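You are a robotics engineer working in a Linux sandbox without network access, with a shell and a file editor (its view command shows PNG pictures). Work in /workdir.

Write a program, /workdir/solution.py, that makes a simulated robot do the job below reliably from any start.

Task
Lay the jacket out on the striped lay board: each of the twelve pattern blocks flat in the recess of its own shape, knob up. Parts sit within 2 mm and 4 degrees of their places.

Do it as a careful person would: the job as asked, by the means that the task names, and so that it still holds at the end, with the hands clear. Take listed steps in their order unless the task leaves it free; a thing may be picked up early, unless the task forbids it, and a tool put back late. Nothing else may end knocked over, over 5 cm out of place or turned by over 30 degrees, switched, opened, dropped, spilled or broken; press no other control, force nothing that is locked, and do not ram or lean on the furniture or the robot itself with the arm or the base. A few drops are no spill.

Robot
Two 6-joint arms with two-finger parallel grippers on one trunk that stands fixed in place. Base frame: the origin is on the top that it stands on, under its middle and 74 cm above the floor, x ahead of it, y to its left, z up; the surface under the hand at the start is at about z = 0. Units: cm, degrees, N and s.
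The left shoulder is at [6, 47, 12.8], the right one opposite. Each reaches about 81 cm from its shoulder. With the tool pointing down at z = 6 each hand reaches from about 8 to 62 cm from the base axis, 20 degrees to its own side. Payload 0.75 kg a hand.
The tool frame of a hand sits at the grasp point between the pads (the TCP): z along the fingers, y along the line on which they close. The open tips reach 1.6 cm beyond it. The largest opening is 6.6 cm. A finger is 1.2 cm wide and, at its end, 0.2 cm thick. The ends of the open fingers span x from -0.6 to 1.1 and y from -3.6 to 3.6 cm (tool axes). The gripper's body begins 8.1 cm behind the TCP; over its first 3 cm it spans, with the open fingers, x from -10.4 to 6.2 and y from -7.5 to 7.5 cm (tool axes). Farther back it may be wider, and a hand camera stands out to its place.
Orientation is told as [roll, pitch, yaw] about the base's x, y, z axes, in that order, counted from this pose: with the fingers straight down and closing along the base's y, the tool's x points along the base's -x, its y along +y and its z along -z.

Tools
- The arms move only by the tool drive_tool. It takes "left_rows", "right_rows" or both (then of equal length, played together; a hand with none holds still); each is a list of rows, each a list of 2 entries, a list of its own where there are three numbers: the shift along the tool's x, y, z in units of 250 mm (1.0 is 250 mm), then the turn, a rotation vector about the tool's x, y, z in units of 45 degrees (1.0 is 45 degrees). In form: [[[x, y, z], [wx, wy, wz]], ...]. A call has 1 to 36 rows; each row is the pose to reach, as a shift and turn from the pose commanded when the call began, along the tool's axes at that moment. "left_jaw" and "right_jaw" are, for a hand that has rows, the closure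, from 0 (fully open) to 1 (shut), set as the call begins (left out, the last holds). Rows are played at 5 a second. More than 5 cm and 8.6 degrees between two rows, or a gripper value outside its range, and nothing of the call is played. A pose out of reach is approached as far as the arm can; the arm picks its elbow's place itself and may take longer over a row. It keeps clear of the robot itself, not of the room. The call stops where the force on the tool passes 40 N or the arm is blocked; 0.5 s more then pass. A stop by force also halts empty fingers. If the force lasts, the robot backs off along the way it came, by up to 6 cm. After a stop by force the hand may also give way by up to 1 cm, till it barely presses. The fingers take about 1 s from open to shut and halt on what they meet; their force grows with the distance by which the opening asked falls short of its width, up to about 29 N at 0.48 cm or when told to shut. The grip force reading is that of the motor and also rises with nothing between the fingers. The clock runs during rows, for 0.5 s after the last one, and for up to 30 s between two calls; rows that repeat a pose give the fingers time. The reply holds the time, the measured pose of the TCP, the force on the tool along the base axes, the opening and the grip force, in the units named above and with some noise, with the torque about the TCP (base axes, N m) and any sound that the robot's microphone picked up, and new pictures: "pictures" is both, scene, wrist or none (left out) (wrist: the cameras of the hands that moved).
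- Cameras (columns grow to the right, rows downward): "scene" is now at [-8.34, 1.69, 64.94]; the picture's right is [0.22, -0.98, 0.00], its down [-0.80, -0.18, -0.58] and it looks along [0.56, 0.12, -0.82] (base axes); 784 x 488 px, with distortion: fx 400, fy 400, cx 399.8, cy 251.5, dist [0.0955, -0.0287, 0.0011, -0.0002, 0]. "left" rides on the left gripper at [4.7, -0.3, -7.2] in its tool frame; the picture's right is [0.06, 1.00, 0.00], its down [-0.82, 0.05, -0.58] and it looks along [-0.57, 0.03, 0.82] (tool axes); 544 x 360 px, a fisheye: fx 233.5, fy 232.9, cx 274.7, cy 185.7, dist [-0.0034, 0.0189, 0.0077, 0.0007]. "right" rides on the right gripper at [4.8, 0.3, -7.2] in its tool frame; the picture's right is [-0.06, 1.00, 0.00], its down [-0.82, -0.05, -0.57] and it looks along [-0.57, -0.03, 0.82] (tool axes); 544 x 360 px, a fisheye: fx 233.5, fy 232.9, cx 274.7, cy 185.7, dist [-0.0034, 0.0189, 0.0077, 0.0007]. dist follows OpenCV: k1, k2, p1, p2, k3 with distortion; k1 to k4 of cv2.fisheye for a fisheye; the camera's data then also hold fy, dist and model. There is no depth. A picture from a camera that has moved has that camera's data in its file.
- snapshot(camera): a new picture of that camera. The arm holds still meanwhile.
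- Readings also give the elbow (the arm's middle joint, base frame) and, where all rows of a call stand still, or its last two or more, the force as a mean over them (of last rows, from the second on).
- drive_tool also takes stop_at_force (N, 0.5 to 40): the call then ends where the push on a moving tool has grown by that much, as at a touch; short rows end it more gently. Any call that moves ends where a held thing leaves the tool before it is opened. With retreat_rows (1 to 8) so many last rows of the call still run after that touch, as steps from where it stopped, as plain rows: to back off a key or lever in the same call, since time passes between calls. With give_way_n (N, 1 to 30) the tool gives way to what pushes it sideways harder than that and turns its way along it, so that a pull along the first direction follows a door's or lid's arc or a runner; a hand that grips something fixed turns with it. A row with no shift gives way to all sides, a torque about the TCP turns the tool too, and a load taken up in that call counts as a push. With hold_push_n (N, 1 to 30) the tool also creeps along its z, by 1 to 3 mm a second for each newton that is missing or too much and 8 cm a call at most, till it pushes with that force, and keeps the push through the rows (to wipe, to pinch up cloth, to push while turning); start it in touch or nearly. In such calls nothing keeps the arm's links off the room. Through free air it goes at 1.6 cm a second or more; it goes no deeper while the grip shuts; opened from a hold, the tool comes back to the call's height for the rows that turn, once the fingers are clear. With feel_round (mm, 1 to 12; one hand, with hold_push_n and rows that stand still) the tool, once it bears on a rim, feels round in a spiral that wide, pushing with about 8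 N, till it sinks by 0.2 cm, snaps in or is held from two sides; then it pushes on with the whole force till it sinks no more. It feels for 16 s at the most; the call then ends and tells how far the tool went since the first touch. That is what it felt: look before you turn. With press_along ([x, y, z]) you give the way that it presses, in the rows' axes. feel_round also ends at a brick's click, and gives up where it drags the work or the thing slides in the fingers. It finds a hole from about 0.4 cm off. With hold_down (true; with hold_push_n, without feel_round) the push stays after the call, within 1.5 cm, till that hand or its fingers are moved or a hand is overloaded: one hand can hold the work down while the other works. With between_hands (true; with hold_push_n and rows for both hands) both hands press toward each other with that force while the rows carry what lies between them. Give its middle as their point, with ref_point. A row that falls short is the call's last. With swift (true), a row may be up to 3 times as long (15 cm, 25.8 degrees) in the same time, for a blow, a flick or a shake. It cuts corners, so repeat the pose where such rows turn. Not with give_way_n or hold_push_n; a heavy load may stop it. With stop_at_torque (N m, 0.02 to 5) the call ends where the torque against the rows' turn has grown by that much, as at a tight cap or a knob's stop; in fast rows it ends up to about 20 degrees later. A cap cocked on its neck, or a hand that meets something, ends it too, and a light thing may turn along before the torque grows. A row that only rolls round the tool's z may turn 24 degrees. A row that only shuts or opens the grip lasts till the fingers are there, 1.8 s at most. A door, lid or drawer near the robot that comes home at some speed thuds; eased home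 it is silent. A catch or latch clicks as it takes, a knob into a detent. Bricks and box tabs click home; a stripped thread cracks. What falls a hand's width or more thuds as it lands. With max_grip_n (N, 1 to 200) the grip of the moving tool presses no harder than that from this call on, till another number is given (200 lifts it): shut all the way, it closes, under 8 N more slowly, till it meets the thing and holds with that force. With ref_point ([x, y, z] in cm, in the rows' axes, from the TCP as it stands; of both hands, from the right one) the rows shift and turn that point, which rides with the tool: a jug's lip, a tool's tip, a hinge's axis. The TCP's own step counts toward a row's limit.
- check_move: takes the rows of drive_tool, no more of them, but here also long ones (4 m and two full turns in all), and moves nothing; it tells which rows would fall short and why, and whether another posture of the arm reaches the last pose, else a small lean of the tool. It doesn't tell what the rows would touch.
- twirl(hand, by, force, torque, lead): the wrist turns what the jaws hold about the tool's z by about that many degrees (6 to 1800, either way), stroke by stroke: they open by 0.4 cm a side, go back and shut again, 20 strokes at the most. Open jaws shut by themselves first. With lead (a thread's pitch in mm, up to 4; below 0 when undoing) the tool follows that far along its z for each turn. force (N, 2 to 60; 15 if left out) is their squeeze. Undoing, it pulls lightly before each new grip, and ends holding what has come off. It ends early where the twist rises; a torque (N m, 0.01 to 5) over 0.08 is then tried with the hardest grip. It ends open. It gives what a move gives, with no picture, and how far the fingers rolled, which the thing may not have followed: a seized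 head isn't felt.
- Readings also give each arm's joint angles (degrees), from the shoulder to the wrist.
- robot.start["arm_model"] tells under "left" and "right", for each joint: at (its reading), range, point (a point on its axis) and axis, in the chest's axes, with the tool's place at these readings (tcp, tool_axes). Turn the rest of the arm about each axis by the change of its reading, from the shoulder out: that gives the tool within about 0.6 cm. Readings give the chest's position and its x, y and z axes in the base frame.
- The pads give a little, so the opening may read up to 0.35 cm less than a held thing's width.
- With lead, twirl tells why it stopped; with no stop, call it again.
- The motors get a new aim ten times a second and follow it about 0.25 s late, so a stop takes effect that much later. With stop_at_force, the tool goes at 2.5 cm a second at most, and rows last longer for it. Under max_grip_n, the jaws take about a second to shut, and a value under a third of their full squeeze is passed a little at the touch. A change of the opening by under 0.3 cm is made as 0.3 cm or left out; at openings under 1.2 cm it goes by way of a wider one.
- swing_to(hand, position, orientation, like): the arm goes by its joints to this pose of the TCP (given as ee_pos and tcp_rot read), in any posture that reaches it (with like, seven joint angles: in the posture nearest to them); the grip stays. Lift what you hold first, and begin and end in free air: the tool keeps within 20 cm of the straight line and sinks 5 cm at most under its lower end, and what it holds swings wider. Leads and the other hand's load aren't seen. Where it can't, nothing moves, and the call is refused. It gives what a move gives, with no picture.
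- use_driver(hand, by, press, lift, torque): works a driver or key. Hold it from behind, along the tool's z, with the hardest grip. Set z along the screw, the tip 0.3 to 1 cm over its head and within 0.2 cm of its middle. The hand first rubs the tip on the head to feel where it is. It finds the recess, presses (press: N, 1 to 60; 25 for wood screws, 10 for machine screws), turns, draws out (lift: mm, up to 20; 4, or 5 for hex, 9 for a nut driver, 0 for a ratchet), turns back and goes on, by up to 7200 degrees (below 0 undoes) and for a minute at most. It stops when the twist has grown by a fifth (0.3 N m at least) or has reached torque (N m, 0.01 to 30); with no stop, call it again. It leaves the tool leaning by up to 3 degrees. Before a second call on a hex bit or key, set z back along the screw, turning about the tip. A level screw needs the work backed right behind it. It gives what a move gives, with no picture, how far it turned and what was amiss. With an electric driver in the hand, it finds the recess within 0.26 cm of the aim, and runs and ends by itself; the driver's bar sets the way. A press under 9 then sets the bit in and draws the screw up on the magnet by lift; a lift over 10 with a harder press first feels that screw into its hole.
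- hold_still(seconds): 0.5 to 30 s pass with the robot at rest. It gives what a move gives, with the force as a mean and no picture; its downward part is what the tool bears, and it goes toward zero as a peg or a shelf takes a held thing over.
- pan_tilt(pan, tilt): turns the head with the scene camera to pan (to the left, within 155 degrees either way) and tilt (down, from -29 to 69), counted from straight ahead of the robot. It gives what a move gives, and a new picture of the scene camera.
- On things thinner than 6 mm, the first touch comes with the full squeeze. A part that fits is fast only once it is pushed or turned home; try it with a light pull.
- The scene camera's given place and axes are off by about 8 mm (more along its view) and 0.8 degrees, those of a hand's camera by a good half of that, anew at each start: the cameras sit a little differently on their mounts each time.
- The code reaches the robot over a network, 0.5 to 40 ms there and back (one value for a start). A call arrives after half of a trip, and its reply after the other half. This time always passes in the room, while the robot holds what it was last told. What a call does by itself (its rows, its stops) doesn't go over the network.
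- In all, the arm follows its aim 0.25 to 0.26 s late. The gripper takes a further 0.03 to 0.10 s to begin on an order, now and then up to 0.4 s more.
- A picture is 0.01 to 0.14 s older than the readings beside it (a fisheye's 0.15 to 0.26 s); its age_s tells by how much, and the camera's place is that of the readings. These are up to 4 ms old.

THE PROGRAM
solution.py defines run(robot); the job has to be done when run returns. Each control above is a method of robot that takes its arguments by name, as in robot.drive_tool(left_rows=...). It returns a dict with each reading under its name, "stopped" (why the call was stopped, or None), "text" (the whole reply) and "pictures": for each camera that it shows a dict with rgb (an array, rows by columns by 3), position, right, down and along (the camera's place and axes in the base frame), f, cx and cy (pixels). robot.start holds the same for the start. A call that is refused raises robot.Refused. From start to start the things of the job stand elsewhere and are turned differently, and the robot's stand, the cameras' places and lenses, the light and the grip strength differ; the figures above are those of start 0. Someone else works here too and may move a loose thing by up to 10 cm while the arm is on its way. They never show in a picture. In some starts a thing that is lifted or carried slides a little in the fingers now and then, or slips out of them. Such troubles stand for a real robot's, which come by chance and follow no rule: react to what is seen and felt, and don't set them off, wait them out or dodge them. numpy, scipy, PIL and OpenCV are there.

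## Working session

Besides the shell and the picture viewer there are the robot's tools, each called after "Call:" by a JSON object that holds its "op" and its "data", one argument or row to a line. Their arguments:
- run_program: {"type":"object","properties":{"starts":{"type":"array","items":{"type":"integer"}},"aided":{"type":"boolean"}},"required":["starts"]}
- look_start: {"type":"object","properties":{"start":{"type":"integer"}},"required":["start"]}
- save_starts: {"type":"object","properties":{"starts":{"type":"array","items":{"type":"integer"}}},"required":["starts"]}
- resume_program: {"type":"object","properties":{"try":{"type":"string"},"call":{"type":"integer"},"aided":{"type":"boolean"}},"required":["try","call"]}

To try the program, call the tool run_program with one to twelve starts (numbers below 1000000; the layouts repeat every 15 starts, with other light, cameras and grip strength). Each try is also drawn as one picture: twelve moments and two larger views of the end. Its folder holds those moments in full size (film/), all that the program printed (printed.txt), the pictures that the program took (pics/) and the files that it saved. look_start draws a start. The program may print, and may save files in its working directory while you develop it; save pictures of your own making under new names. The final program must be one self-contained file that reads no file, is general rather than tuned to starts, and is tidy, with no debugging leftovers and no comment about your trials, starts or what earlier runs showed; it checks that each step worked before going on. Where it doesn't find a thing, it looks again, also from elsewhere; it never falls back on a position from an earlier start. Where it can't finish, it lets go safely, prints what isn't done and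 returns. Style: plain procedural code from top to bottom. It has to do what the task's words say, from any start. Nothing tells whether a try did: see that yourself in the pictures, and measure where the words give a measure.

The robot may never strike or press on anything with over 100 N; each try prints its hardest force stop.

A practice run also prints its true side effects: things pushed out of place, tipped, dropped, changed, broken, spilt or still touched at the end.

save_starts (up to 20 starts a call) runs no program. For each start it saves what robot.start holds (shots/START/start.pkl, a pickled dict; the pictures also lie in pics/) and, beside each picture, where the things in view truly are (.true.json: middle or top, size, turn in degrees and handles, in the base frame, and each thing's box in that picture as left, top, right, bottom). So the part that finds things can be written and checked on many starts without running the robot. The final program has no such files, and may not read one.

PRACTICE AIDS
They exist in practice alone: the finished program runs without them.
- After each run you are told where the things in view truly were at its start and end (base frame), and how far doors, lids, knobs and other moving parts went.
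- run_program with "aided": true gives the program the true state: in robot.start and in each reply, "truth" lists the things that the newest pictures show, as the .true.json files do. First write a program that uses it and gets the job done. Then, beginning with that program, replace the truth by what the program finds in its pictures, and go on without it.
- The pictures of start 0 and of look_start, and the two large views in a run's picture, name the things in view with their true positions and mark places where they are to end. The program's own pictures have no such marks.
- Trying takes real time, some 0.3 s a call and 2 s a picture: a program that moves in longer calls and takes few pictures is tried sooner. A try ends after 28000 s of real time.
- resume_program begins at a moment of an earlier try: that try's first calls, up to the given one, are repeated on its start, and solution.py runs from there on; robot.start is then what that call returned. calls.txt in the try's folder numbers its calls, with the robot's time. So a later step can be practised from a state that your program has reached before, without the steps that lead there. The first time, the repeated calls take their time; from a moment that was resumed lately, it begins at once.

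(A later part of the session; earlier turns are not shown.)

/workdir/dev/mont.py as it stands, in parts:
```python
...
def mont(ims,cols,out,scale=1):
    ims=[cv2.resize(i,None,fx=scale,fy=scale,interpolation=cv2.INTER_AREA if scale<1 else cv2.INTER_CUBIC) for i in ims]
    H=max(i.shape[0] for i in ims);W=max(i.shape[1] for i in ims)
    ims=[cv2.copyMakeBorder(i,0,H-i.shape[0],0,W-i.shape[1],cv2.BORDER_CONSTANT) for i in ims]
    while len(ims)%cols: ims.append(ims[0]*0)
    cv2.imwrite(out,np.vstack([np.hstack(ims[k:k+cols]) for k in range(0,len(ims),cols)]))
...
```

```bash
cd /workdir && cat dev/pmodel.py dev/kmodel.py dev/fmodel.py dev/cal.py dev/mont.py; cat solution.py
```

```text
import sys,json,warnings; sys.path.insert(0,'/workdir/dev'); warnings.simplefilter('ignore')
from base import *
from vis import *
np.set_printoptions(precision=2,suppress=True,linewidth=220)
polys,DEPTH,TOP,VV,OK=pickle.load(open('/workdir/dev/bm.pkl','rb'))
PX={'forepart':((-10,-9.4),[(68,809),(306,824),(402,824),(526,808),(523,860),(550,880),(602,884),(664,872),(692,973),(642,986),(599,1001),(594,1040),(558,1061),(362,1053),(124,1061),(86,1046),(68,1013)]),
'backpart':((-10,-3.1),[(99,607),(172,617),(224,610),(250,590),(352,609),(448,617),(694,598),(694,778),(453,767),(253,779),(85,779),(80,738),(69,712)]),
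'sleeve':((5,-10.15),[(831,873),(1009,899),(1235,905),(1222,1025),(1011,1057),(811,1061),(761,1033),(730,993),(725,960),(747,917),(790,889)]),
'undersleeve':((4.15,-5.4),[(729,718),(939,729),(1122,713),(1118,758),(1137,797),(1166,838),(953,839),(737,813)]),
'collar':((3.6,-1.6),[(762,579),(921,570),(1085,579),(1110,653),(1060,679),(985,663),(923,658),(859,664),(787,679),(738,653)]),
'belt':((3.2,1.67),[(783,451),(1032,451),(1069,493),(1032,536),(783,536),(746,493)]),
'pocket':((14.77,3.57),[(1284,343),(1420,343),(1445,354),(1458,380),(1458,455),(1445,480),(1420,492),(1284,492)])}
SHP={k:ccw(np.array([(x/40-19.5,14-y/40) for x,y in v])-c) for k,(c,v) in PX.items()}
REC=[[k,1,np.array(c,float)] for k,(c,v) in PX.items()]+[['forepart',-1,np.array([-10,9.34])],['backpart',-1,np.array([-10,3.05])],['sleeve',-1,np.array([5,10.13])],['undersleeve',-1,np.array([4.15,5.35])],['pocket',-1,np.array([14.77,-3.59])]]
def pts(p,step=0.12,gap=0.1):
    out=[]
    for i in range(len(p)):
        a,b=p[i],p[(i+1)%len(p)]; l=np.linalg.norm(b-a); n=np.array([b[1]-a[1],a[0]-b[0]])/l
        for t in np.linspace(gap/l,1-gap/l,max(2,int(l/step))): out.append([*(a+t*(b-a)),*n,i,t])
    return np.array(out)
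def refit(p,S,e,w):
    A=np.zeros((len(S),len(p),2)); i=S[:,4].astype(int); k=np.arange(len(S))
    A[k,i]=S[:,2:4]*(1-S[:,5:6]); A[k,(i+1)%len(p)]=S[:,2:4]*S[:,5:6]; A=A.reshape(len(S),-1)
    H=A.T@(A*w[:,None]); return p+np.linalg.solve(H+np.eye(len(H))*w.mean()*0.03,A.T@(w*e)).reshape(-1,2)
if __name__=='__main__':
  V=[]
  for h,d,T in VV:
    pic=d['pictures'][h]; im=pic['rgb'].astype(np.float32)
    V.append(dict(pic=pic,T=T,F=cv2.GaussianBlur(im.mean(2),(0,0),0.6),F2=cv2.GaussianBlur(im[...,2]-im[...,0],(0,0),0.8),ok=OK[h].astype(np.float32)))
  rect=resample(np.array([[-19,-13.5],[19,-13.5],[19,13.5],[-19,13.5]]),0.2); rn=normals(rect); k=np.abs(rn).max(1)>0.999; rect,rn=rect[k],rn[k]
  DEPTH=0.63
  for it in range(12):
    S={k:pts(p) for k,p in SHP.items()}
    P2=np.vstack([S[k][:,:2]*[m,1]+c for k,m,c in REC]); N2=np.vstack([S[k][:,2:4]*[m,1] for k,m,c in REC])
    num=np.zeros(len(P2)); den=num.copy(); A=[]; RR=[]
    for v in V:
        pic,T=v['pic'],v['T']; c=inv(T)[:3,3]; tan=np.sum((c[:2]-P2)*N2,1)/c[2]
        P=np.c_[P2,np.where(tan<0,-DEPTH,0)]; N=np.c_[N2,0*tan]; uv,n=img_normals(pic,T,P,N)
        gain=np.sum((project(pic,app(T,P+0.01*N))-uv)*n,1)/0.01
        off,ok=find_edges(v['F'],v['ok'],uv,n,3,14); ok&=(gain>5)&(np.linalg.norm(c[:2]-P2,axis=1)/c[2]<1.6)
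        Pr=np.c_[rect,0*rect[:,0]]; Nr=np.c_[rn,0*rect[:,0]]; uvr,nr=img_normals(pic,T,Pr,Nr); offr,okr=find_edges(v['F2'],v['ok'],uvr,nr,3,10)
        gr=np.sum((project(pic,app(T,Pr+0.01*Nr))-uvr)*nr,1)/0.01; okr&=(np.sum((c[:2]-rect)*rn,1)<-1)&(gr>4)
        v['T'],r=solve(pic,T,np.vstack([P[ok],Pr[okr]]),np.vstack([(uv+off[:,None]*n)[ok],(uvr+offr[:,None]*nr)[okr]]),np.vstack([n[ok],nr[okr]]),0.5)
        off[ok]=r[:ok.sum()]; RR.append(np.c_[rn[okr],r[ok.sum():]/gr[okr]]); v['rms']=np.median(np.abs(r))
        e=np.nan_to_num(off/gain); w=np.nan_to_num(ok*gain**2/(1+(off/0.7)**2)); num+=w*e; den+=w; A.append(np.c_[tan,e,w,np.arange(len(e))][ok])
    A=np.vstack(A); RR=np.vstack(RR); dn=num/(den+1); res=A[:,1]-dn[A[:,3].astype(int)]
    X=np.c_[np.minimum(A[:,0],0),np.ones(len(A))]; co=np.linalg.lstsq(X*np.sqrt(A[:,2:3]),res*np.sqrt(A[:,2]),rcond=None)[0]; DEPTH+=co[0]
    side=[np.median(RR[RR[:,:2]@np.array(u)>0.9,2]) for u in ([1,0],[-1,0],[0,1],[0,-1])]
    k0=0; acc={k:[] for k in SHP}; yaws=[]
    for R_ in REC:
        k,m,c=R_; n=len(S[k]); e,w=dn[k0:k0+n],den[k0:k0+n]; Nn=N2[k0:k0+n]; Pp=P2[k0:k0+n]-c; k0+=n
        J=np.c_[Nn,Pp[:,0]*Nn[:,1]-Pp[:,1]*Nn[:,0]]; d=np.linalg.lstsq(J*np.sqrt(w)[:,None],e*np.sqrt(w),rcond=None)[0]
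        yaws.append(np.degrees(d[2])); R_[2]=c+d[:2]-[(side[0]-side[1])/2,(side[2]-side[3])/2]; acc[k].append((e-Nn@d[:2],w))
    rs=[]
    for k in SHP:
        e=np.concatenate([a[0] for a in acc[k]]); w=np.concatenate([a[1] for a in acc[k]]); rs.append(np.percentile(np.abs(e),98))
        SHP[k]=refit(SHP[k],np.vstack([S[k]]*len(acc[k])),e,w)
  print(DEPTH,np.array(side)*10,np.median([v['rms'] for v in V]),'yaws',np.array(yaws),'98%',np.array(rs)*10)
  for k,p in SHP.items(): print(k,p.tolist().__class__ and np.round(p,2).tolist(),p.max(0)-p.min(0))
  for r in REC: print(r)
  pickle.dump((SHP,REC,DEPTH),open('/workdir/dev/pm.pkl','wb'))
import sys,json,warnings; sys.path.insert(0,'/workdir/dev'); warnings.simplefilter('ignore')
from base import *
from vis import *
from mont import mont
from pmodel import pts,refit
from scipy.optimize import least_squares
np.set_printoptions(precision=2,suppress=True,linewidth=220)
SHP,REC,DEPTH=pickle.load(open('/workdir/dev/pm.pkl','rb'))
polys,_,_,VV,OK=pickle.load(open('/workdir/dev/bm.pkl','rb'))
L=pickle.load(open('/workdir/runs/004_start0/log.pkl','rb')); TH=L[0]['truth']
def offset(p,c):
    t=np.roll(p,-1,0)-p; t/=np.linalg.norm(t,axis=1,keepdims=True); n=np.c_[t[:,1],-t[:,0]]; m=np.roll(n,1,0)
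    return p+c*(n+m)/(1+np.sum(n*m,1))[:,None]
def centroid(p):
    q=np.roll(p,-1,0); c=p[:,0]*q[:,1]-p[:,1]*q[:,0]; return ((p+q)*c[:,None]).sum(0)/3/c.sum()
BL={k:offset(p,-0.067) for k,p in SHP.items()}
def paint(rgb,green):
    f=cv2.GaussianBlur(rgb.astype(np.float32),(0,0),0.7)+8; R,G,B=f[...,0],f[...,1],f[...,2]
    if green: return np.clip(np.log(G/R)/0.2,0,1)*np.clip((G-50)/30,0,1)
    return np.clip((np.log(G/R)+0.24)/0.1,0,1)*np.clip((0.1-np.log(G/R))/0.05,0,1)*np.clip((np.log(G/B)-0.1)/0.07,0,1)*np.clip((G-90)/30,0,1)
V=[]
for d in L:
    if not d['tag'].startswith('block'): continue
    _,h,i=d['tag'].split(); i=int(i); t=dict(TH[i]); pic=d['pictures'][h]; k=t['name'].split()[0]; green=i in (2,4,6,10)
    if i==4: t['centre']=[24.9,31.8,1.4]; t['yaw']=94
    Pm=paint(pic['rgb'],green); ok=OK[h].astype(np.float32); G=cv2.GaussianBlur(pic['rgb'][...,1].astype(np.float32),(0,0),0.6)
    best=None; Pb=cv2.GaussianBlur(Pm,(0,0),3)
    for m in (1,-1):
      for fl in (0,180):
        S=pts(BL[k],0.15); P=np.c_[S[:,:2]*[m,1],0*S[:,0]]; N=np.c_[S[:,2:4]*[m,1],0*S[:,0]]
        c=[]
        for dx in np.arange(-2,2.1,.4):
            for dy in np.arange(-2,2.1,.4):
                T=inv(cam(pic))@flat(t['centre'][0]+dx,t['centre'][1]+dy,.8,t['yaw']+fl)
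                c.append(((sample(Pb,project(pic,app(T,(P-.4*N)[::4]))[None])-sample(Pb,project(pic,app(T,(P+.4*N)[::4]))[None])).mean(),T))
        T=T0=max(c,key=lambda a:a[0])[1]
        for reach in (10,8,6,4,3,3,2,2):
            uv,n=img_normals(pic,T,P,N); n*=np.sign(np.sum((project(pic,app(T,P+.01*N))-uv)*n,1))[:,None]
            off,o=find_edges(Pm,ok,uv,n,reach,.3) if reach>3 else find_edges(G,ok,uv,n,reach,10)
            T,r=solve(pic,T,P[o],(uv+off[:,None]*n)[o],n[o],max(.4,reach/5),T0,np.array([1,1,1,100,100,100.]))
        sc=np.sum(np.abs(r)<.5)/len(P)
        if best is None or sc>best[0]: best=(sc,m,fl,T,np.median(np.abs(r)) if len(r) else 9,P,N,S)
    sc,m,fl,T,med,P,N,S=best; W=cam(pic)@T
    print(i,k,'green' if green else '',m,fl,'%.2f %.2f'%(sc,med),W[:3,3],end=' | ' if len(V)%2==0 else '\n')
    V.append(dict(k=k,m=m,T=T,pic=pic,G=G,ok=ok,sc=sc,h=h,i=i,d=d))
pickle.dump(V,open('/workdir/dev/km.pkl','wb'))
for k in BL:
    E=[];SS=[]
    for v in V:
        if v['k']!=k or v['sc']<.5: continue
        S=pts(BL[k],0.15); m=v['m']; P=np.c_[S[:,:2]*[m,1],0*S[:,0]]; N=np.c_[S[:,2:4]*[m,1],0*S[:,0]]; pic,T=v['pic'],v['T']
        uv,n=img_normals(pic,T,P,N); g=np.sum((project(pic,app(T,P+.01*N))-uv)*n,1)/.01
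        off,o=find_edges(v['G'],v['ok'],uv,n,2,10); E.append((off/g)[o]); SS.append(S[o])
    E=np.concatenate(E); SS=np.vstack(SS)
    print('\n',k,'size',BL[k].max(0)-BL[k].min(0),'centroid',centroid(BL[k]),'edge mm',np.array([np.median(E[SS[:,4]==j])*10 for j in range(len(BL[k]))]),end='')
import sys,json,warnings; sys.path.insert(0,'/workdir/dev'); warnings.simplefilter('ignore')
from base import *
from vis import *
from mont import mont
from scipy.optimize import least_squares
np.set_printoptions(precision=2,suppress=True,linewidth=220)
L=pickle.load(open('/workdir/runs/004_start0/log.pkl','rb'))
def tool(d,h): return pose(rot_of(d[h+'_tcp_rot']),d[h+'_ee_pos'])
M={h:pose(Rot.from_matrix(np.array(r).T).as_matrix(),p) for h,p,r in (('left',[4.76,-.31,-7.15],[[0.061, 0.9981, -0.0006], [-0.8172, 0.0496, -0.5743], [-0.5731, 0.0355, 0.8187]]),('right',[4.72,.29,-7.17],[[-0.0587, 0.9983, -0.0008], [-0.8169, -0.0485, -0.5748], [-0.5738, -0.0331, 0.8183]]))}
V=[]
for i in range(15):
    s=pickle.load(open(f'/workdir/shots/{i}/start.pkl','rb'))
    for h in ('left','right'): V.append(dict(k=2*i+(h=='right'),h=h,pic=s['pictures'][h],w=s[h+'_grip_width']/2))
for h in ('left','right'):
    for d in [d for d in L if d['tag']=='finger'+h][0:4]: V.append(dict(k=int(h=='right'),h=h,pic=d['pictures'][h],w=d[h+'_grip_width']/2))
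for v in V:
    v['F']=-cv2.GaussianBlur(np.log(v['pic']['rgb'].astype(np.float32).max(2)+25),(0,0),0.7); v['ok']=np.ones(v['F'].shape,np.float32)
def outline(m,w):
    P=[];Tn=[]
    for s in (1,-1):
        Q=(np.array([(m[0],m[1],-2),(m[2],m[8]+m[9],m[3]),(m[2],m[8],m[3]),(m[4],m[8],m[5]),(m[6],m[7],-3)])+[0,w,0])*[1,s,1]
        for a,b,lo,hi,n in ((0,1,.25,.93,24),(2,3,.25,.8,8),(3,4,.08,.9,24)):
            t=np.linspace(lo,hi,n)[:,None]; P.append(Q[a]+t*(Q[b]-Q[a])); Tn.append(np.tile((Q[b]-Q[a])*s,(n,1)))
    return np.vstack(P),np.vstack(Tn)
def proj(v,m,c):
    T=inv(pose(Rot.from_rotvec(c[3:]).as_matrix()@M[v['h']][:3,:3],M[v['h']][:3,3]+c[:3])); P,Tn=outline(m,v['w'])
    uv=project(v['pic'],app(T,P)); t=project(v['pic'],app(T,P+0.01*Tn))-uv; t/=np.linalg.norm(t,axis=1,keepdims=True)
    return uv,np.c_[-t[:,1],t[:,0]]
m=np.array([1.25,2,.7,1.6,-.4,1.6,-1.2,0.1,0,0.05]); C=np.zeros((30,6))
for v in V[:30]:
    best=[]
    for dz in (-.6,-.3,0,.3,.6):
        uv,n=proj(v,m,np.array([0,0,dz,0,0,0.]))
        for dx in np.arange(-1.2,1.21,.12):
            for dy in np.arange(-1.2,1.21,.12):
                T=inv(pose(M[v['h']][:3,:3],M[v['h']][:3,3]+[dx,dy,dz])); u=project(v['pic'],app(T,outline(m,v['w'])[0][::2]))
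                best.append((np.minimum(sample(v['F'],(u-3*n[::2])[None])-sample(v['F'],(u+3*n[::2])[None]),0.6).mean(),dx,dy,dz))
    C[v['k'],:3]=max(best)[1:]
for reach in (6,5,4,3,2,2):
    for v in V:
        uv,n=proj(v,m,C[v['k']]); off,ok=find_edges(v['F'],v['ok'],uv,n,reach,0.2); v['t']=uv+off[:,None]*n; v['n']=n; v['o']=ok
    def res(x):
        mm,CC=x[:10],x[10:].reshape(30,6)
        r=[(np.sum((v['t']-proj(v,mm,CC[v['k']])[0])*v['n'],1))[v['o']] for v in V]
        return np.concatenate([np.arcsinh(np.concatenate(r)/.3)*.7,(CC/[.3,.3,.3,.006,.006,.006]).ravel(),[(mm[9]-.05)/.03]])
    from scipy.sparse import lil_matrix
    n0=sum(v['o'].sum() for v in V); Sp=lil_matrix((n0+181,190),dtype=int); Sp[:,:10]=1; k=0
    for v in V: Sp[k:k+v['o'].sum(),10+6*v['k']:16+6*v['k']]=1; k+=v['o'].sum()
    for j in range(180): Sp[n0+j,10+j]=1
    s=least_squares(res,np.r_[m,C.ravel()],jac_sparsity=Sp,x_scale='jac',max_nfev=15); m,C=s.x[:10],s.x[10:].reshape(30,6)
    print(reach,m,np.median(np.abs(s.fun[:n0]))*.3/.7,n0)
print(C[:,:3].T,np.degrees(C[:,3:]).T,C.std(0),sep='\n')
print([v['o'].sum() for v in V])
pickle.dump((m,C,M),open('/workdir/dev/fm.pkl','wb'))
import sys,json,warnings; sys.path.insert(0,'/workdir/dev'); warnings.simplefilter('ignore')
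from base import *
from vis import *
from scipy.optimize import least_squares
np.set_printoptions(precision=2,suppress=True,linewidth=220)
polys,_,_,VV,OK=pickle.load(open('/workdir/dev/bm.pkl','rb')); m,C,M=pickle.load(open('/workdir/dev/fm.pkl','rb'))
def log(T): return np.r_[T[:3,3],Rot.from_matrix(T[:3,:3]).as_rotvec(degrees=True)]
for h in ('left','right'):
    D=[]
    for hh,d,T in VV:
        if hh!=h: continue
        Tt=cam(d['pictures'][h])@inv(M[h]); q=ik(h,Tt[:3,3],Rot.from_matrix(Tt[:3,:3]).as_matrix())
        if q is None or q[2]<.3: continue
        D.append((q,flat(27,2.1,2.3,-93)@inv(T),d))
    for name,use in (('offsets',[]),('offsets+sag',[0,1,2])):
        def f(x,raw=False):
            r=[]
            for q,Ct,d in D:
                g=np.zeros(6); u=np.zeros(3); u[use]=1
                p,R=fk(h,q); g[1]=x[15]*u[0]*np.hypot(*(p-SH[h])[:2])/50; g[2]=x[16]*u[1]*np.sin(q[1]+q[2]); g[4]=x[17]*u[2]*np.sin(q[1]+q[2]+q[4])
                p,R=fk(h,q+np.radians(x[:6]+g)); Cp=pose(R,p)@M[h]@twist(np.r_[x[6:9],np.radians(x[9:12])])
                Cw=flat(x[12],x[13],0,x[14])@Ct
                r.append(np.r_[(Cw[:3,3]-Cp[:3,3])*10,Rot.from_matrix(Cw[:3,:3]@Cp[:3,:3].T).as_rotvec(degrees=True)])
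            if raw: return np.array(r)
            return np.r_[(np.array(r)/[.3,.3,.3,.1,.1,.1]).ravel(),x/np.r_[[2]*6,[.4]*3,[.5]*3,.1,.1,.3,2,2,2]]
        s=least_squares(f,np.zeros(18)); print(h,name,s.x,'\n   rms mm/deg',f(s.x,True).std(0),len(D))
    print('mount from fingers',M[h][:3,:3].T@C[int(h=='right'),:3],np.degrees(M[h][:3,:3].T@C[int(h=='right'),3:]))
    if h=='left':
        r=f(s.x,True)
        for k,(q,Ct,d) in enumerate(D[:21]):
            print(r[k],'slack',np.degrees(q-ik(h,*d['cmd'][h])))
import sys,cv2,numpy as np
def mont(ims,cols,out,scale=1):
    ims=[cv2.resize(i,None,fx=scale,fy=scale,interpolation=cv2.INTER_AREA if scale<1 else cv2.INTER_CUBIC) for i in ims]
    H=max(i.shape[0] for i in ims);W=max(i.shape[1] for i in ims)
    ims=[cv2.copyMakeBorder(i,0,H-i.shape[0],0,W-i.shape[1],cv2.BORDER_CONSTANT) for i in ims]
    while len(ims)%cols: ims.append(ims[0]*0)
    cv2.imwrite(out,np.vstack([np.hstack(ims[k:k+cols]) for k in range(0,len(ims),cols)]))
if __name__=='__main__':
    mont([cv2.imread(f) for f in sys.argv[4:]],int(sys.argv[2]),sys.argv[1],float(sys.argv[3]))
import pickle, time
import numpy as np
from scipy.spatial.transform import Rotation as Rot
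R0=np.diag([-1.,1,-1])
def rot_of(rpy): return Rot.from_euler('xyz',rpy,degrees=True).as_matrix()@R0
def rpy_of(R): return Rot.from_matrix(R@R0).as_euler('xyz',degrees=True)
CMD={}
LOG=[]
def rec(tag,r):
    d=dict(r); d['tag']=tag; d['cmd']={h:(p.copy(),R.copy()) for h,(p,R) in CMD.items()}
    LOG.append(d); return r
def save(): pickle.dump(LOG,open('log.pkl','wb'))
def swing(robot,h,p,rpy):
    r=robot.swing_to(hand=h,position=[float(x) for x in p],orientation=[float(x) for x in rpy])
    CMD[h]=(np.array(p,float),rot_of(rpy)); return rec('swing',r)
def go(robot,h,p,R,jaw=None,pic=False,step=3.,ang=8.,hold=1,tag='go',**kw):
    p0,Ra=CMD[h]; p=np.array(p,float)
    dp=Ra.T@(p-p0); dw=Rot.from_matrix(Ra.T@R).as_rotvec(degrees=True)
    n=int(max(1,np.ceil(np.linalg.norm(dp)/step),np.ceil(np.linalg.norm(dw)/ang)))
    rows=[[list(dp*k/n/25),list(dw*k/n/45)] for k in list(range(1,n+1))+[n]*hold]
    a={h+'_rows':rows}
    if jaw is not None: a[h+'_jaw']=jaw
    if pic: a['pictures']='wrist'
    r=robot.drive_tool(**a,**kw); CMD[h]=(p,R); return rec(tag,r)
def show(h,r):
    p,R=CMD[h]
    print('t%.1f'%r['clock'],h,'cmd',np.round(p,2),np.round(rpy_of(R),1),'err',np.round(np.array(r[h+'_ee_pos'])-p,2),np.round(Rot.from_matrix(rot_of(r[h+'_tcp_rot'])@R.T).as_rotvec(degrees=True),1),'F',r[h+'_ft_force'],'w',r[h+'_grip_width'],r[h+'_grasp_force'],r['stopped'])
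SH={'left':np.array([6,47,12.8]),'right':np.array([6,-47,12.8])}
L1,L2,L3=30.594,30.0,19.97
def rx(a): return Rot.from_rotvec([a,0,0]).as_matrix()
def ry(a): return Rot.from_rotvec([0,a,0]).as_matrix()
def rz(a): return Rot.from_rotvec([0,0,a]).as_matrix()
def fk(h,q):
    A=rz(q[0])@ry(q[1]); B=A@ry(q[2]); R=B@rz(q[3])@ry(q[4])@rz(q[5])
    return SH[h]+L1*A[:,2]+L2*B[:,2]+L3*R[:,2],R
def ik(h,p,R):
    w=p-L3*R[:,2]-SH[h]; d=np.linalg.norm(w)
    if d>L1+L2-0.02: return None
    q0=np.arctan2(w[1],w[0]); q2=np.arccos((d*d-L1*L1-L2*L2)/(2*L1*L2))
    q1=np.arctan2(np.hypot(w[0],w[1]),w[2])-np.arctan2(L2*np.sin(q2),L1+L2*np.cos(q2))
    M=(rz(q0)@ry(q1+q2)).T@R
    return np.array([q0,q1,q2,np.arctan2(M[1,2],M[0,2]),np.arccos(M[2,2]),np.arctan2(M[2,1],-M[2,0])])
def lean(h,p,tilt,spin):
    hd=np.arctan2(p[1]-SH[h][1],p[0]-SH[h][0])
    return rz(hd)@ry(np.pi-np.radians(tilt))@rz(np.radians(spin))
def goq(robot,h,p,R,jaw=None,pic=False,hold=2,tag='go',**kw):
    p0,Ra=CMD[h]; p=np.array(p,float)
    qa,qb=ik(h,p0,Ra),ik(h,p,R)
    if qb is None: print('unreachable',p); return None
    n=int(max(1,np.ceil(np.linalg.norm(p-p0)/3),np.ceil(np.degrees(np.abs(qb-qa).max())/6)))
    P=[fk(h,qa+(qb-qa)*k/n) for k in range(1,n+1)]; P+=[P[-1]]*hold
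    while P:
        part,P=P[:36],P[36:]; p0,Ra=CMD[h]
        a={h+'_rows':[[list(Ra.T@(pp-p0)/25),list(Rot.from_matrix(Ra.T@RR).as_rotvec(degrees=True)/45)] for pp,RR in part]}
        if jaw is not None: a[h+'_jaw']=jaw
        if pic and not P: a['pictures']='wrist'
        r=robot.drive_tool(**a,**kw); CMD[h]=part[-1]
    return rec(tag,r)
def chk(robot,h,poses):
    p0,Ra=CMD[h]
    r=robot.check_move(**{h+'_rows':[[list(Ra.T@(np.array(pp)-p0)/25),list(Rot.from_matrix(Ra.T@RR).as_rotvec(degrees=True)/45)] for pp,RR in poses]})
    return r['text']
def run(robot):
    rec('start',robot.start)
    swing(robot,'right',[28,-50,28],[0,0,0]); swing(robot,'left',[28,50,28],[0,0,0])
    first=robot.start['left_ee_pos'][0]==30.5
    for pan,tilt in ((0,58),(0,69),(35,60),(-35,60),(-80,45),(80,45))[:6 if first else 1]:
        rec('scene',robot.pan_tilt(pan=pan,tilt=tilt))
    h='left'
    if first:
      for spin in (0,45,90,135,170):
        for tilt,z in ((0,3),(0,10),(20,3)):
            p=np.array([6,22,10.]); goq(robot,h,p,lean(h,p,0,spin),hold=0)
            u=np.array([-6,-47,0])/47.4
            print('pole',spin,tilt,z,chk(robot,h,[(q,lean(h,q,tilt,spin)) for q in [-u*d+[0,0,z] for d in range(22,2,-1)]])[:230].split('(',1)[-1].split(';')[:2])
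        for tilt,z in ((0,3),(0,10),(-15,3)):
            u=np.array([0,-1,0])
            print('base',spin,tilt,z,chk(robot,h,[(q,lean(h,q,tilt,spin)) for q in [SH[h]*[1,1,0]+u*d+[0,0,z] for d in range(25,5,-1)]])[:230].split('(',1)[-1].split(';')[:2])
      print(chk(robot,h,[([6,23,10],CMD[h][1])]))
    rng=np.random.default_rng(0)
    for h in ('left','right'):
        s=1 if h=='left' else -1
        for r_,tilt in ((22,0),(35,0),(46,0),(55,0),(62,22),(73,52)):
            hd=-s*np.radians(30); p=SH[h]*[1,1,0]+[r_*np.cos(hd),r_*np.sin(hd),12]; R=lean(h,p,tilt,0)
            goq(robot,h,p,R); q=ik(h,p,R)
            for sg in (1,1,-1,-1):
                q=q+sg*np.radians([1,-1.5,1.5,1,1,1])*(1.5 if sg else 1)
                goq(robot,h,*fk(h,q),tag='fric'+h,hold=1)
        goq(robot,h,[28,s*50,28],rot_of([0,0,0]))
    save()
```

View /workdir/start0/pics/000_scene.png

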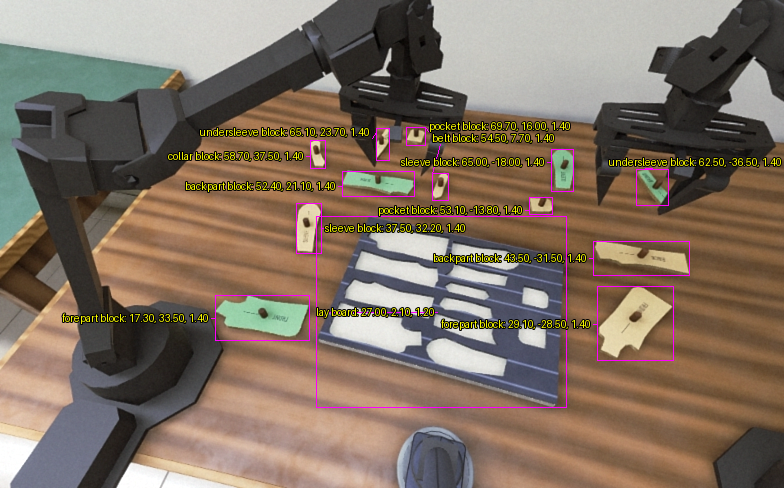

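```bash
cd /workdir && ls runs/004_start0/pics | head -100; cat runs/004_start0/calls.txt | head -30; python3 - <<'E'
import pickle
L=pickle.load(open('runs/005_start13/log.pkl','rb'))
print(L[3]['text']); print(L[10]['text'])
L=pickle.load(open('runs/004_start0/log.pkl','rb'))
for t in L[0]['truth']: print(t)
E
```

```text
000_left.json
000_left.png
000_right.json
000_right.png
000_scene.json
000_scene.png
003_left.json
003_left.png
005_left.json
005_left.png
006_left.json
006_left.png
007_left.json
007_left.png
009_left.json
009_left.png
010_left.json
010_left.png
013_left.json
013_left.png
014_left.json
014_left.png
016_left.json
016_left.png
018_left.json
018_left.png
019_left.json
019_left.png
021_left.json
021_left.png
022_left.json
022_left.png
024_left.json
024_left.png
025_left.json
025_left.png
027_left.json
027_left.png
028_left.json
028_left.png
030_left.json
030_left.png
031_left.json
031_left.png
033_left.json
033_left.png
034_left.json
034_left.png
036_left.json
036_left.png
037_left.json
037_left.png
039_left.json
039_left.png
040_left.json
040_left.png
042_left.json
042_left.png
043_left.json
043_left.png
045_left.json
045_left.png
046_left.json
046_left.png
048_left.json
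048_left.png
049_left.json
049_left.png
050_left.json
050_left.png
053_left.json
053_left.png
054_left.json
054_left.png
056_left.json
056_left.png
057_left.json
057_left.png
058_left.json
058_left.png
059_left.json
059_left.png
060_left.json
060_left.png
062_left.json
062_left.png
063_left.json
063_left.png
064_left.json
064_left.png
065_left.json
065_left.png
067_left.json
067_left.png
068_left.json
068_left.png
069_left.json
069_left.png
070_left.json
070_left.png
1 1.6 s swing_to
2 3.4 s swing_to
3 7.9 s drive_tool
4 10.1 s drive_tool
5 12.2 s drive_tool
6 14.4 s drive_tool
7 16.5 s drive_tool
8 19.3 s drive_tool
9 22.8 s drive_tool
10 26.4 s drive_tool
11 30.3 s drive_tool
12 36.9 s drive_tool
13 40.8 s drive_tool
14 44.2 s drive_tool
15 48.1 s drive_tool
16 54.7 s drive_tool
17 58.6 s drive_tool
18 61.8 s drive_tool
19 65.7 s drive_tool
20 72.3 s drive_tool
21 76.2 s drive_tool
22 80.0 s drive_tool
23 83.9 s drive_tool
24 90.5 s drive_tool
25 94.4 s drive_tool
26 97.8 s drive_tool
27 101.7 s drive_tool
28 108.3 s drive_tool
29 112.2 s drive_tool
30 114.8 s drive_tool
clock: 4.9
left_ee_pos: [28.2, 49.89, 27.64]
left_tcp_rot: [-0.1, 0.8, -0.3]
left_ft_force: [3.7, 0.5, 1.4]
left_ft_torque: [0.0, -0.07, 0.07]
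left_grip_width: 6.6
left_grasp_force: 0.1
left_joint angles: [-7.4, -24.3, 0.0, 104.7, 0.0, 100.5, -7.8]
left_elbow: [-0.82, 46.11, 42.62]
right_ee_pos: [28.15, -49.87, 27.65]
right_tcp_rot: [0.1, 0.9, 0.0]
right_ft_force: [2.4, -0.2, 2.8]
right_ft_torque: [-0.02, 0.01, -0.09]
right_grip_width: 6.6
right_grasp_force: 0.1
right_joint angles: [-7.4, -24.3, 0.0, 104.7, 0.0, 100.6, -7.5]
right_elbow: [-0.9, -46.09, 42.6]
chest position: [0.0, 0.02, 12.79]
chest axes: [[1.0, 0.0, 0.0], [0.0, 1.0, 0.0], [0.0, 0.0, 1.0]]
head pan, tilt: [0.0, 58.0]
clock: 18.5
left_ee_pos: [6.13, 22.28, 9.9]
left_tcp_rot: [0.0, 0.3, -90.0]
left_ft_force: [2.3, -0.1, 2.3]
left_mean force: [0.81, -0.25, 2.34]
left_ft_torque: [0.06, -0.05, -0.05]
left_grip_width: 6.6
left_grasp_force: 0.1
left_joint angles: [89.7, -14.9, 0.0, 131.6, 0.1, 63.7, -0.4]
left_elbow: [6.0, 49.0, 43.3]
right_ee_pos: [28.05, -49.91, 27.59]
right_tcp_rot: [0.1, 1.0, 0.0]
right_ft_force: [1.6, 0.8, 0.0]
right_mean force: [1.74, 0.38, 0.69]
right_ft_torque: [0.0, -0.04, -0.06]
right_grip_width: 6.6
right_grasp_force: 0.0
right_joint angles: [-7.5, -24.4, 0.0, 104.8, 0.0, 100.6, -7.6]
right_elbow: [-0.9, -46.09, 42.6]
left joints allow a turn about the tool's z of: [170.0, -170.0]
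chest position: [0.0, 0.02, 12.79]
chest axes: [[1.0, 0.0, 0.0], [0.0, 1.0, 0.0], [0.0, 0.0, 1.0]]
head pan, tilt: [80.0, 45.0]
{'name': 'lay board', 'centre': [27.0, 2.1, 1.2], 'size': [38.0, 27.0, 2.3], 'yaw': -93.0, 'tilt': 0, 'foot_top_z': [0.0, 2.3]}
{'name': 'forepart block', 'centre': [29.1, -28.5, 1.4], 'size': [15.5, 6.2, 2.7], 'yaw': 146.0, 'tilt': 0, 'foot_top_z': [0.0, 2.7]}
{'name': 'backpart block', 'centre': [52.4, 21.1, 1.4], 'size': [15.5, 4.6, 2.7], 'yaw': -90.0, 'tilt': 0, 'foot_top_z': [0.0, 2.7]}
{'name': 'backpart block', 'centre': [43.5, -31.5, 1.4], 'size': [15.5, 4.6, 2.7], 'yaw': 90.0, 'tilt': 0, 'foot_top_z': [0.0, 2.7]}
{'name': 'forepart block', 'centre': [17.3, 33.5, 1.4], 'size': [15.5, 6.2, 2.7], 'yaw': 91.0, 'tilt': 0, 'foot_top_z': [0.0, 2.7]}
{'name': 'sleeve block', 'centre': [37.5, 32.2, 1.4], 'size': [12.6, 4.6, 2.7], 'yaw': 14.0, 'tilt': 0, 'foot_top_z': [0.0, 2.7]}
{'name': 'undersleeve block', 'centre': [62.5, -36.5, 1.4], 'size': [10.8, 3.0, 2.7], 'yaw': -154.0, 'tilt': 0, 'foot_top_z': [0.0, 2.7]}
{'name': 'collar block', 'centre': [58.7, 37.5, 1.4], 'size': [9.2, 2.6, 2.7], 'yaw': 27.0, 'tilt': 0, 'foot_top_z': [0.0, 2.7]}
{'name': 'belt block', 'centre': [54.5, 7.7, 1.4], 'size': [8.0, 2.0, 2.7], 'yaw': 174.0, 'tilt': 0, 'foot_top_z': [0.0, 2.7]}
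{'name': 'undersleeve block', 'centre': [65.1, 23.7, 1.4], 'size': [10.8, 3.0, 2.7], 'yaw': 166.0, 'tilt': 0, 'foot_top_z': [0.0, 2.7]}
{'name': 'sleeve block', 'centre': [65.0, -18.0, 1.4], 'size': [12.6, 4.6, 2.7], 'yaw': 1.0, 'tilt': 0, 'foot_top_z': [0.0, 2.7]}
{'name': 'pocket block', 'centre': [53.1, -13.8, 1.4], 'size': [4.2, 3.6, 2.7], 'yaw': 100.0, 'tilt': 0, 'foot_top_z': [0.0, 2.7]}
{'name': 'pocket block', 'centre': [69.7, 16.0, 1.4], 'size': [4.2, 3.6, 2.7], 'yaw': 176.0, 'tilt': 0, 'foot_top_z': [0.0, 2.7]}
```

```bash
cd /workdir && python3 - <<'E'
import pickle,sys,cv2
sys.path.insert(0,'dev')
from mont import mont
L=pickle.load(open('runs/004_start0/log.pkl','rb'))
tags=[(i,d['tag'],list(d.get('pictures',{}).keys())) for i,d in enumerate(L) if d.get('pictures')]
print(tags)
sel=[d for d in L if d['tag'].startswith('block') and d.get('pictures')]
ims=[list(d['pictures'].values())[0]['rgb'][...,::-1] for d in sel[:6]]
sel=[d for d in L if d['tag'].startswith('boardleft') and d.get('pictures')]
ims+=[list(d['pictures'].values())[0]['rgb'][...,::-1] for d in sel[::4][:3]]
mont(ims,3,'v/a.png')
E
```

```text
[(0, 'start', ['scene', 'right', 'left']), (3, 'fingerleft', ['left']), (4, 'fingerleft', ['left']), (5, 'fingerleft', ['left']), (6, 'fingerleft', ['left']), (7, 'fingerleft', ['left']), (8, 'fingerleft', ['left']), (10, 'block left 2', ['left']), (11, 'block left 2', ['left']), (12, 'block left 2', ['left']), (13, 'block left 2', ['left']), (14, 'block left 4', ['left']), (15, 'block left 4', ['left']), (16, 'block left 4', ['left']), (17, 'block left 4', ['left']), (18, 'block left 5', ['left']), (19, 'block left 5', ['left']), (20, 'block left 5', ['left']), (21, 'block left 5', ['left']), (22, 'block left 7', ['left']), (23, 'block left 7', ['left']),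 (24, 'block left 7', ['left']), (25, 'block left 7', ['left']), (26, 'block left 8', ['left']), (27, 'block left 8', ['left']), (28, 'block left 8', ['left']), (29, 'block left 8', ['left']), (30, 'block left 9', ['left']), (31, 'block left 9', ['left']), (32, 'block left 9', ['left']), (33, 'block left 9', ['left']), (34, 'block left 12', ['left']), (35, 'block left 12', ['left']), (37, 'boardleft', ['left']), (38, 'boardleft', ['left']), (39, 'boardleft', ['left']), (40, 'boardleft', ['left']), (41, 'boardleft', ['left']), (42, 'boardleft', ['left']), (43, 'boardleft', ['left']), (44, 'boardleft', ['left']), (45, 'boardleft', ['left']), (46, 'boardleft', ['left']), (47, 'boardleft', ['left']), (48, 'boardleft', ['left']), (49, 'boardleft', ['left']), (50, 'boardleft', ['left']), (51, 'boardleft', ['left']), (52, 'boardleft', ['left']), (53, 'boardleft', ['left']), (54, 'boardleft', ['left']), (55, 'boardleft', ['left']), (56, 'boardleft', ['left']), (57, 'boardleft', ['left']), (124, 'fingerright', ['right']), (125, 'fingerright', ['right']), (126, 'fingerright', ['right']), (127, 'fingerright', ['right']), (128, 'fingerright', ['right']), (129, 'fingerright', ['right']), (131, 'block right 1', ['right']), (132, 'block right 1', ['right']), (133, 'block right 1', ['right']), (134, 'block right 1', ['right']), (135, 'block right 3', ['right']), (136, 'block right 3', ['right']), (137, 'block right 3', ['right']), (138, 'block right 3', ['right']), (139, 'block right 6', ['right']), (140, 'block right 6', ['right']), (141, 'block right 6', ['right']), (142, 'block right 6', ['right']), (143, 'block right 10', ['right']), (144, 'block right 10', ['right']), (145, 'block right 10', ['right']), (146, 'block right 10', ['right']), (147, 'block right 11', ['right']), (148, 'block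 right 11', ['right']), (149, 'block right 11', ['right']), (150, 'block right 11', ['right']), (152, 'boardright', ['right']), (153, 'boardright', ['right']), (154, 'boardright', ['right']), (155, 'boardright', ['right']), (156, 'boardright', ['right']), (157, 'boardright', ['right']), (158, 'boardright', ['right']), (159, 'boardright', ['right']), (160, 'boardright', ['right']), (161, 'boardright', ['right']), (162, 'boardright', ['right']), (163, 'boardright', ['right']), (164, 'boardright', ['right']), (165, 'boardright', ['right']), (166, 'boardright', ['right']), (167, 'boardright', ['right']), (168, 'boardright', ['right']), (169, 'boardright', ['right']), (170, 'boardright', ['right']), (171, 'boardright', ['right']), (172, 'boardright', ['right'])]
```

View /workdir/v/a.png

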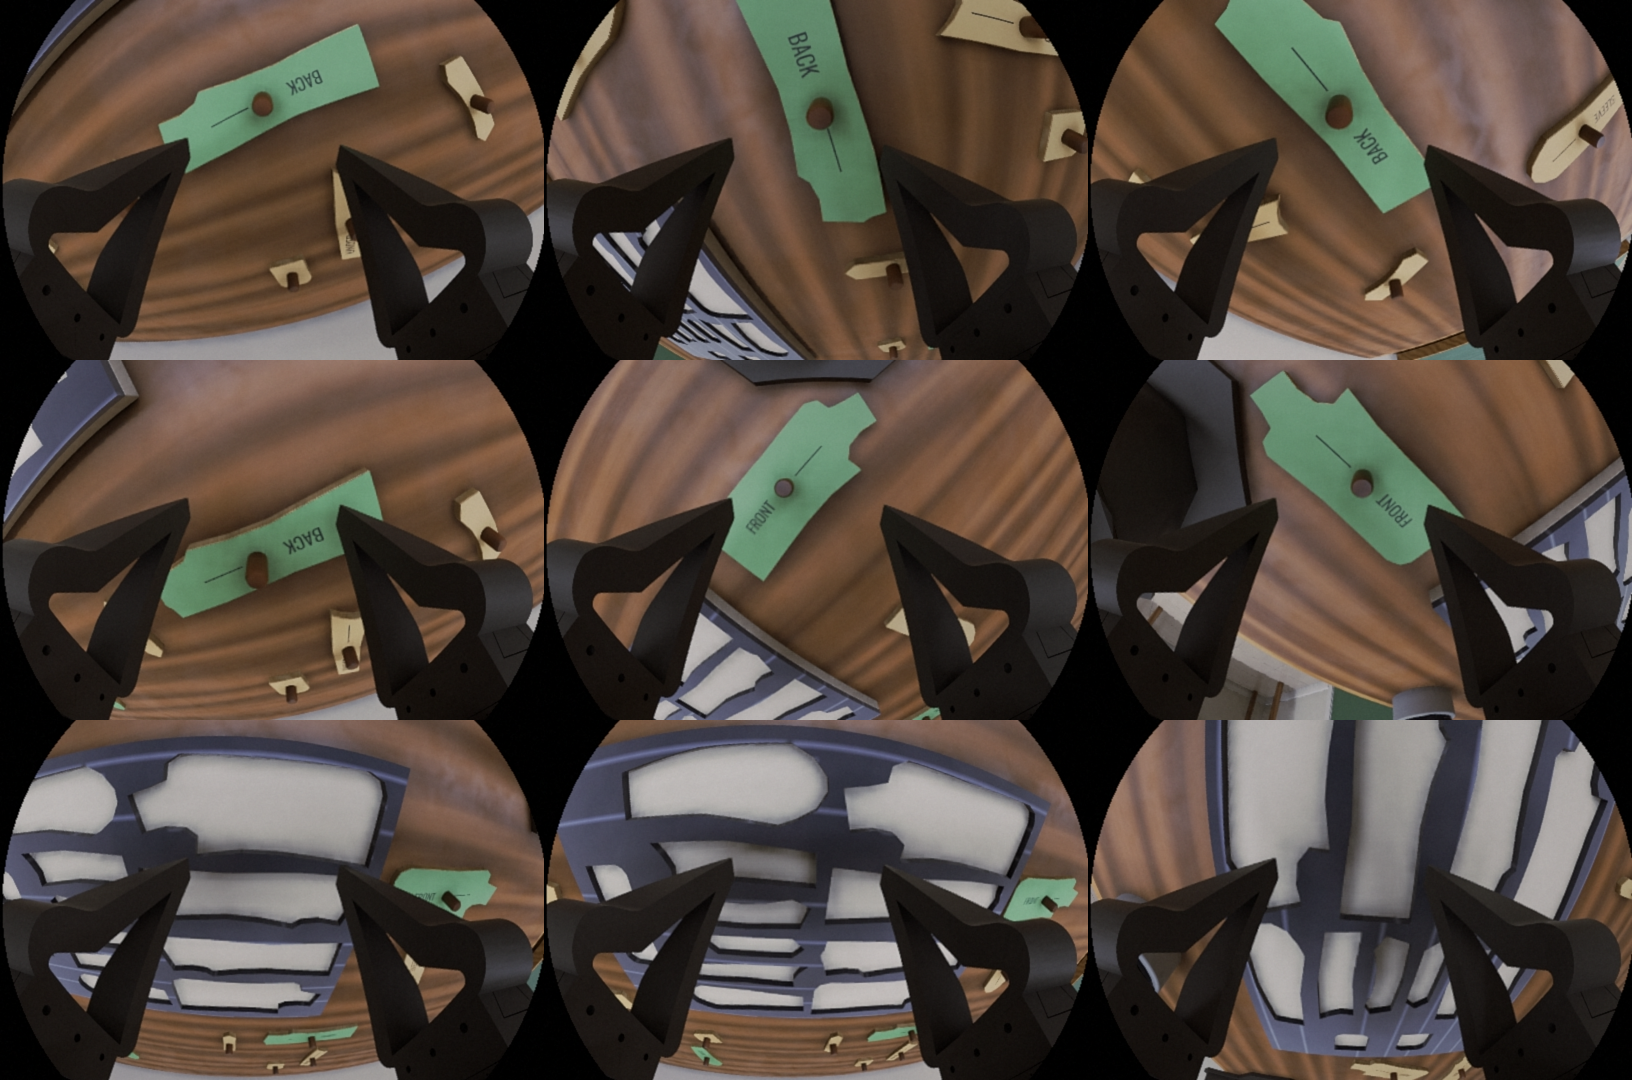

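```bash
cd /workdir && df -h . | tail -1 && python3 - <<'E'
import pickle,sys,cv2
import numpy as np
sys.path.insert(0,'dev')
from mont import mont
L=pickle.load(open('runs/004_start0/log.pkl','rb'))
ims=[]
for i in (3,4,5,6,125,127):
    d=L[i]; h=list(d['pictures'])[0]; print(d[h+'_grip_width'])
    im=(255*(d['pictures'][h]['rgb'][...,::-1]/255.)**0.6).astype(np.uint8).copy()
    for x in range(0,544,50): cv2.line(im,(x,0),(x,5),(0,255,255))
    for y in range(0,360,50): cv2.line(im,(0,y),(5,y),(0,255,255))
    ims.append(im)
mont(ims,3,'v/a.png')
E
```

```text
/dev/vda        252G  1.7G   80G   3% /
6.59
4.59
3.0
1.3
4.59
1.3
```

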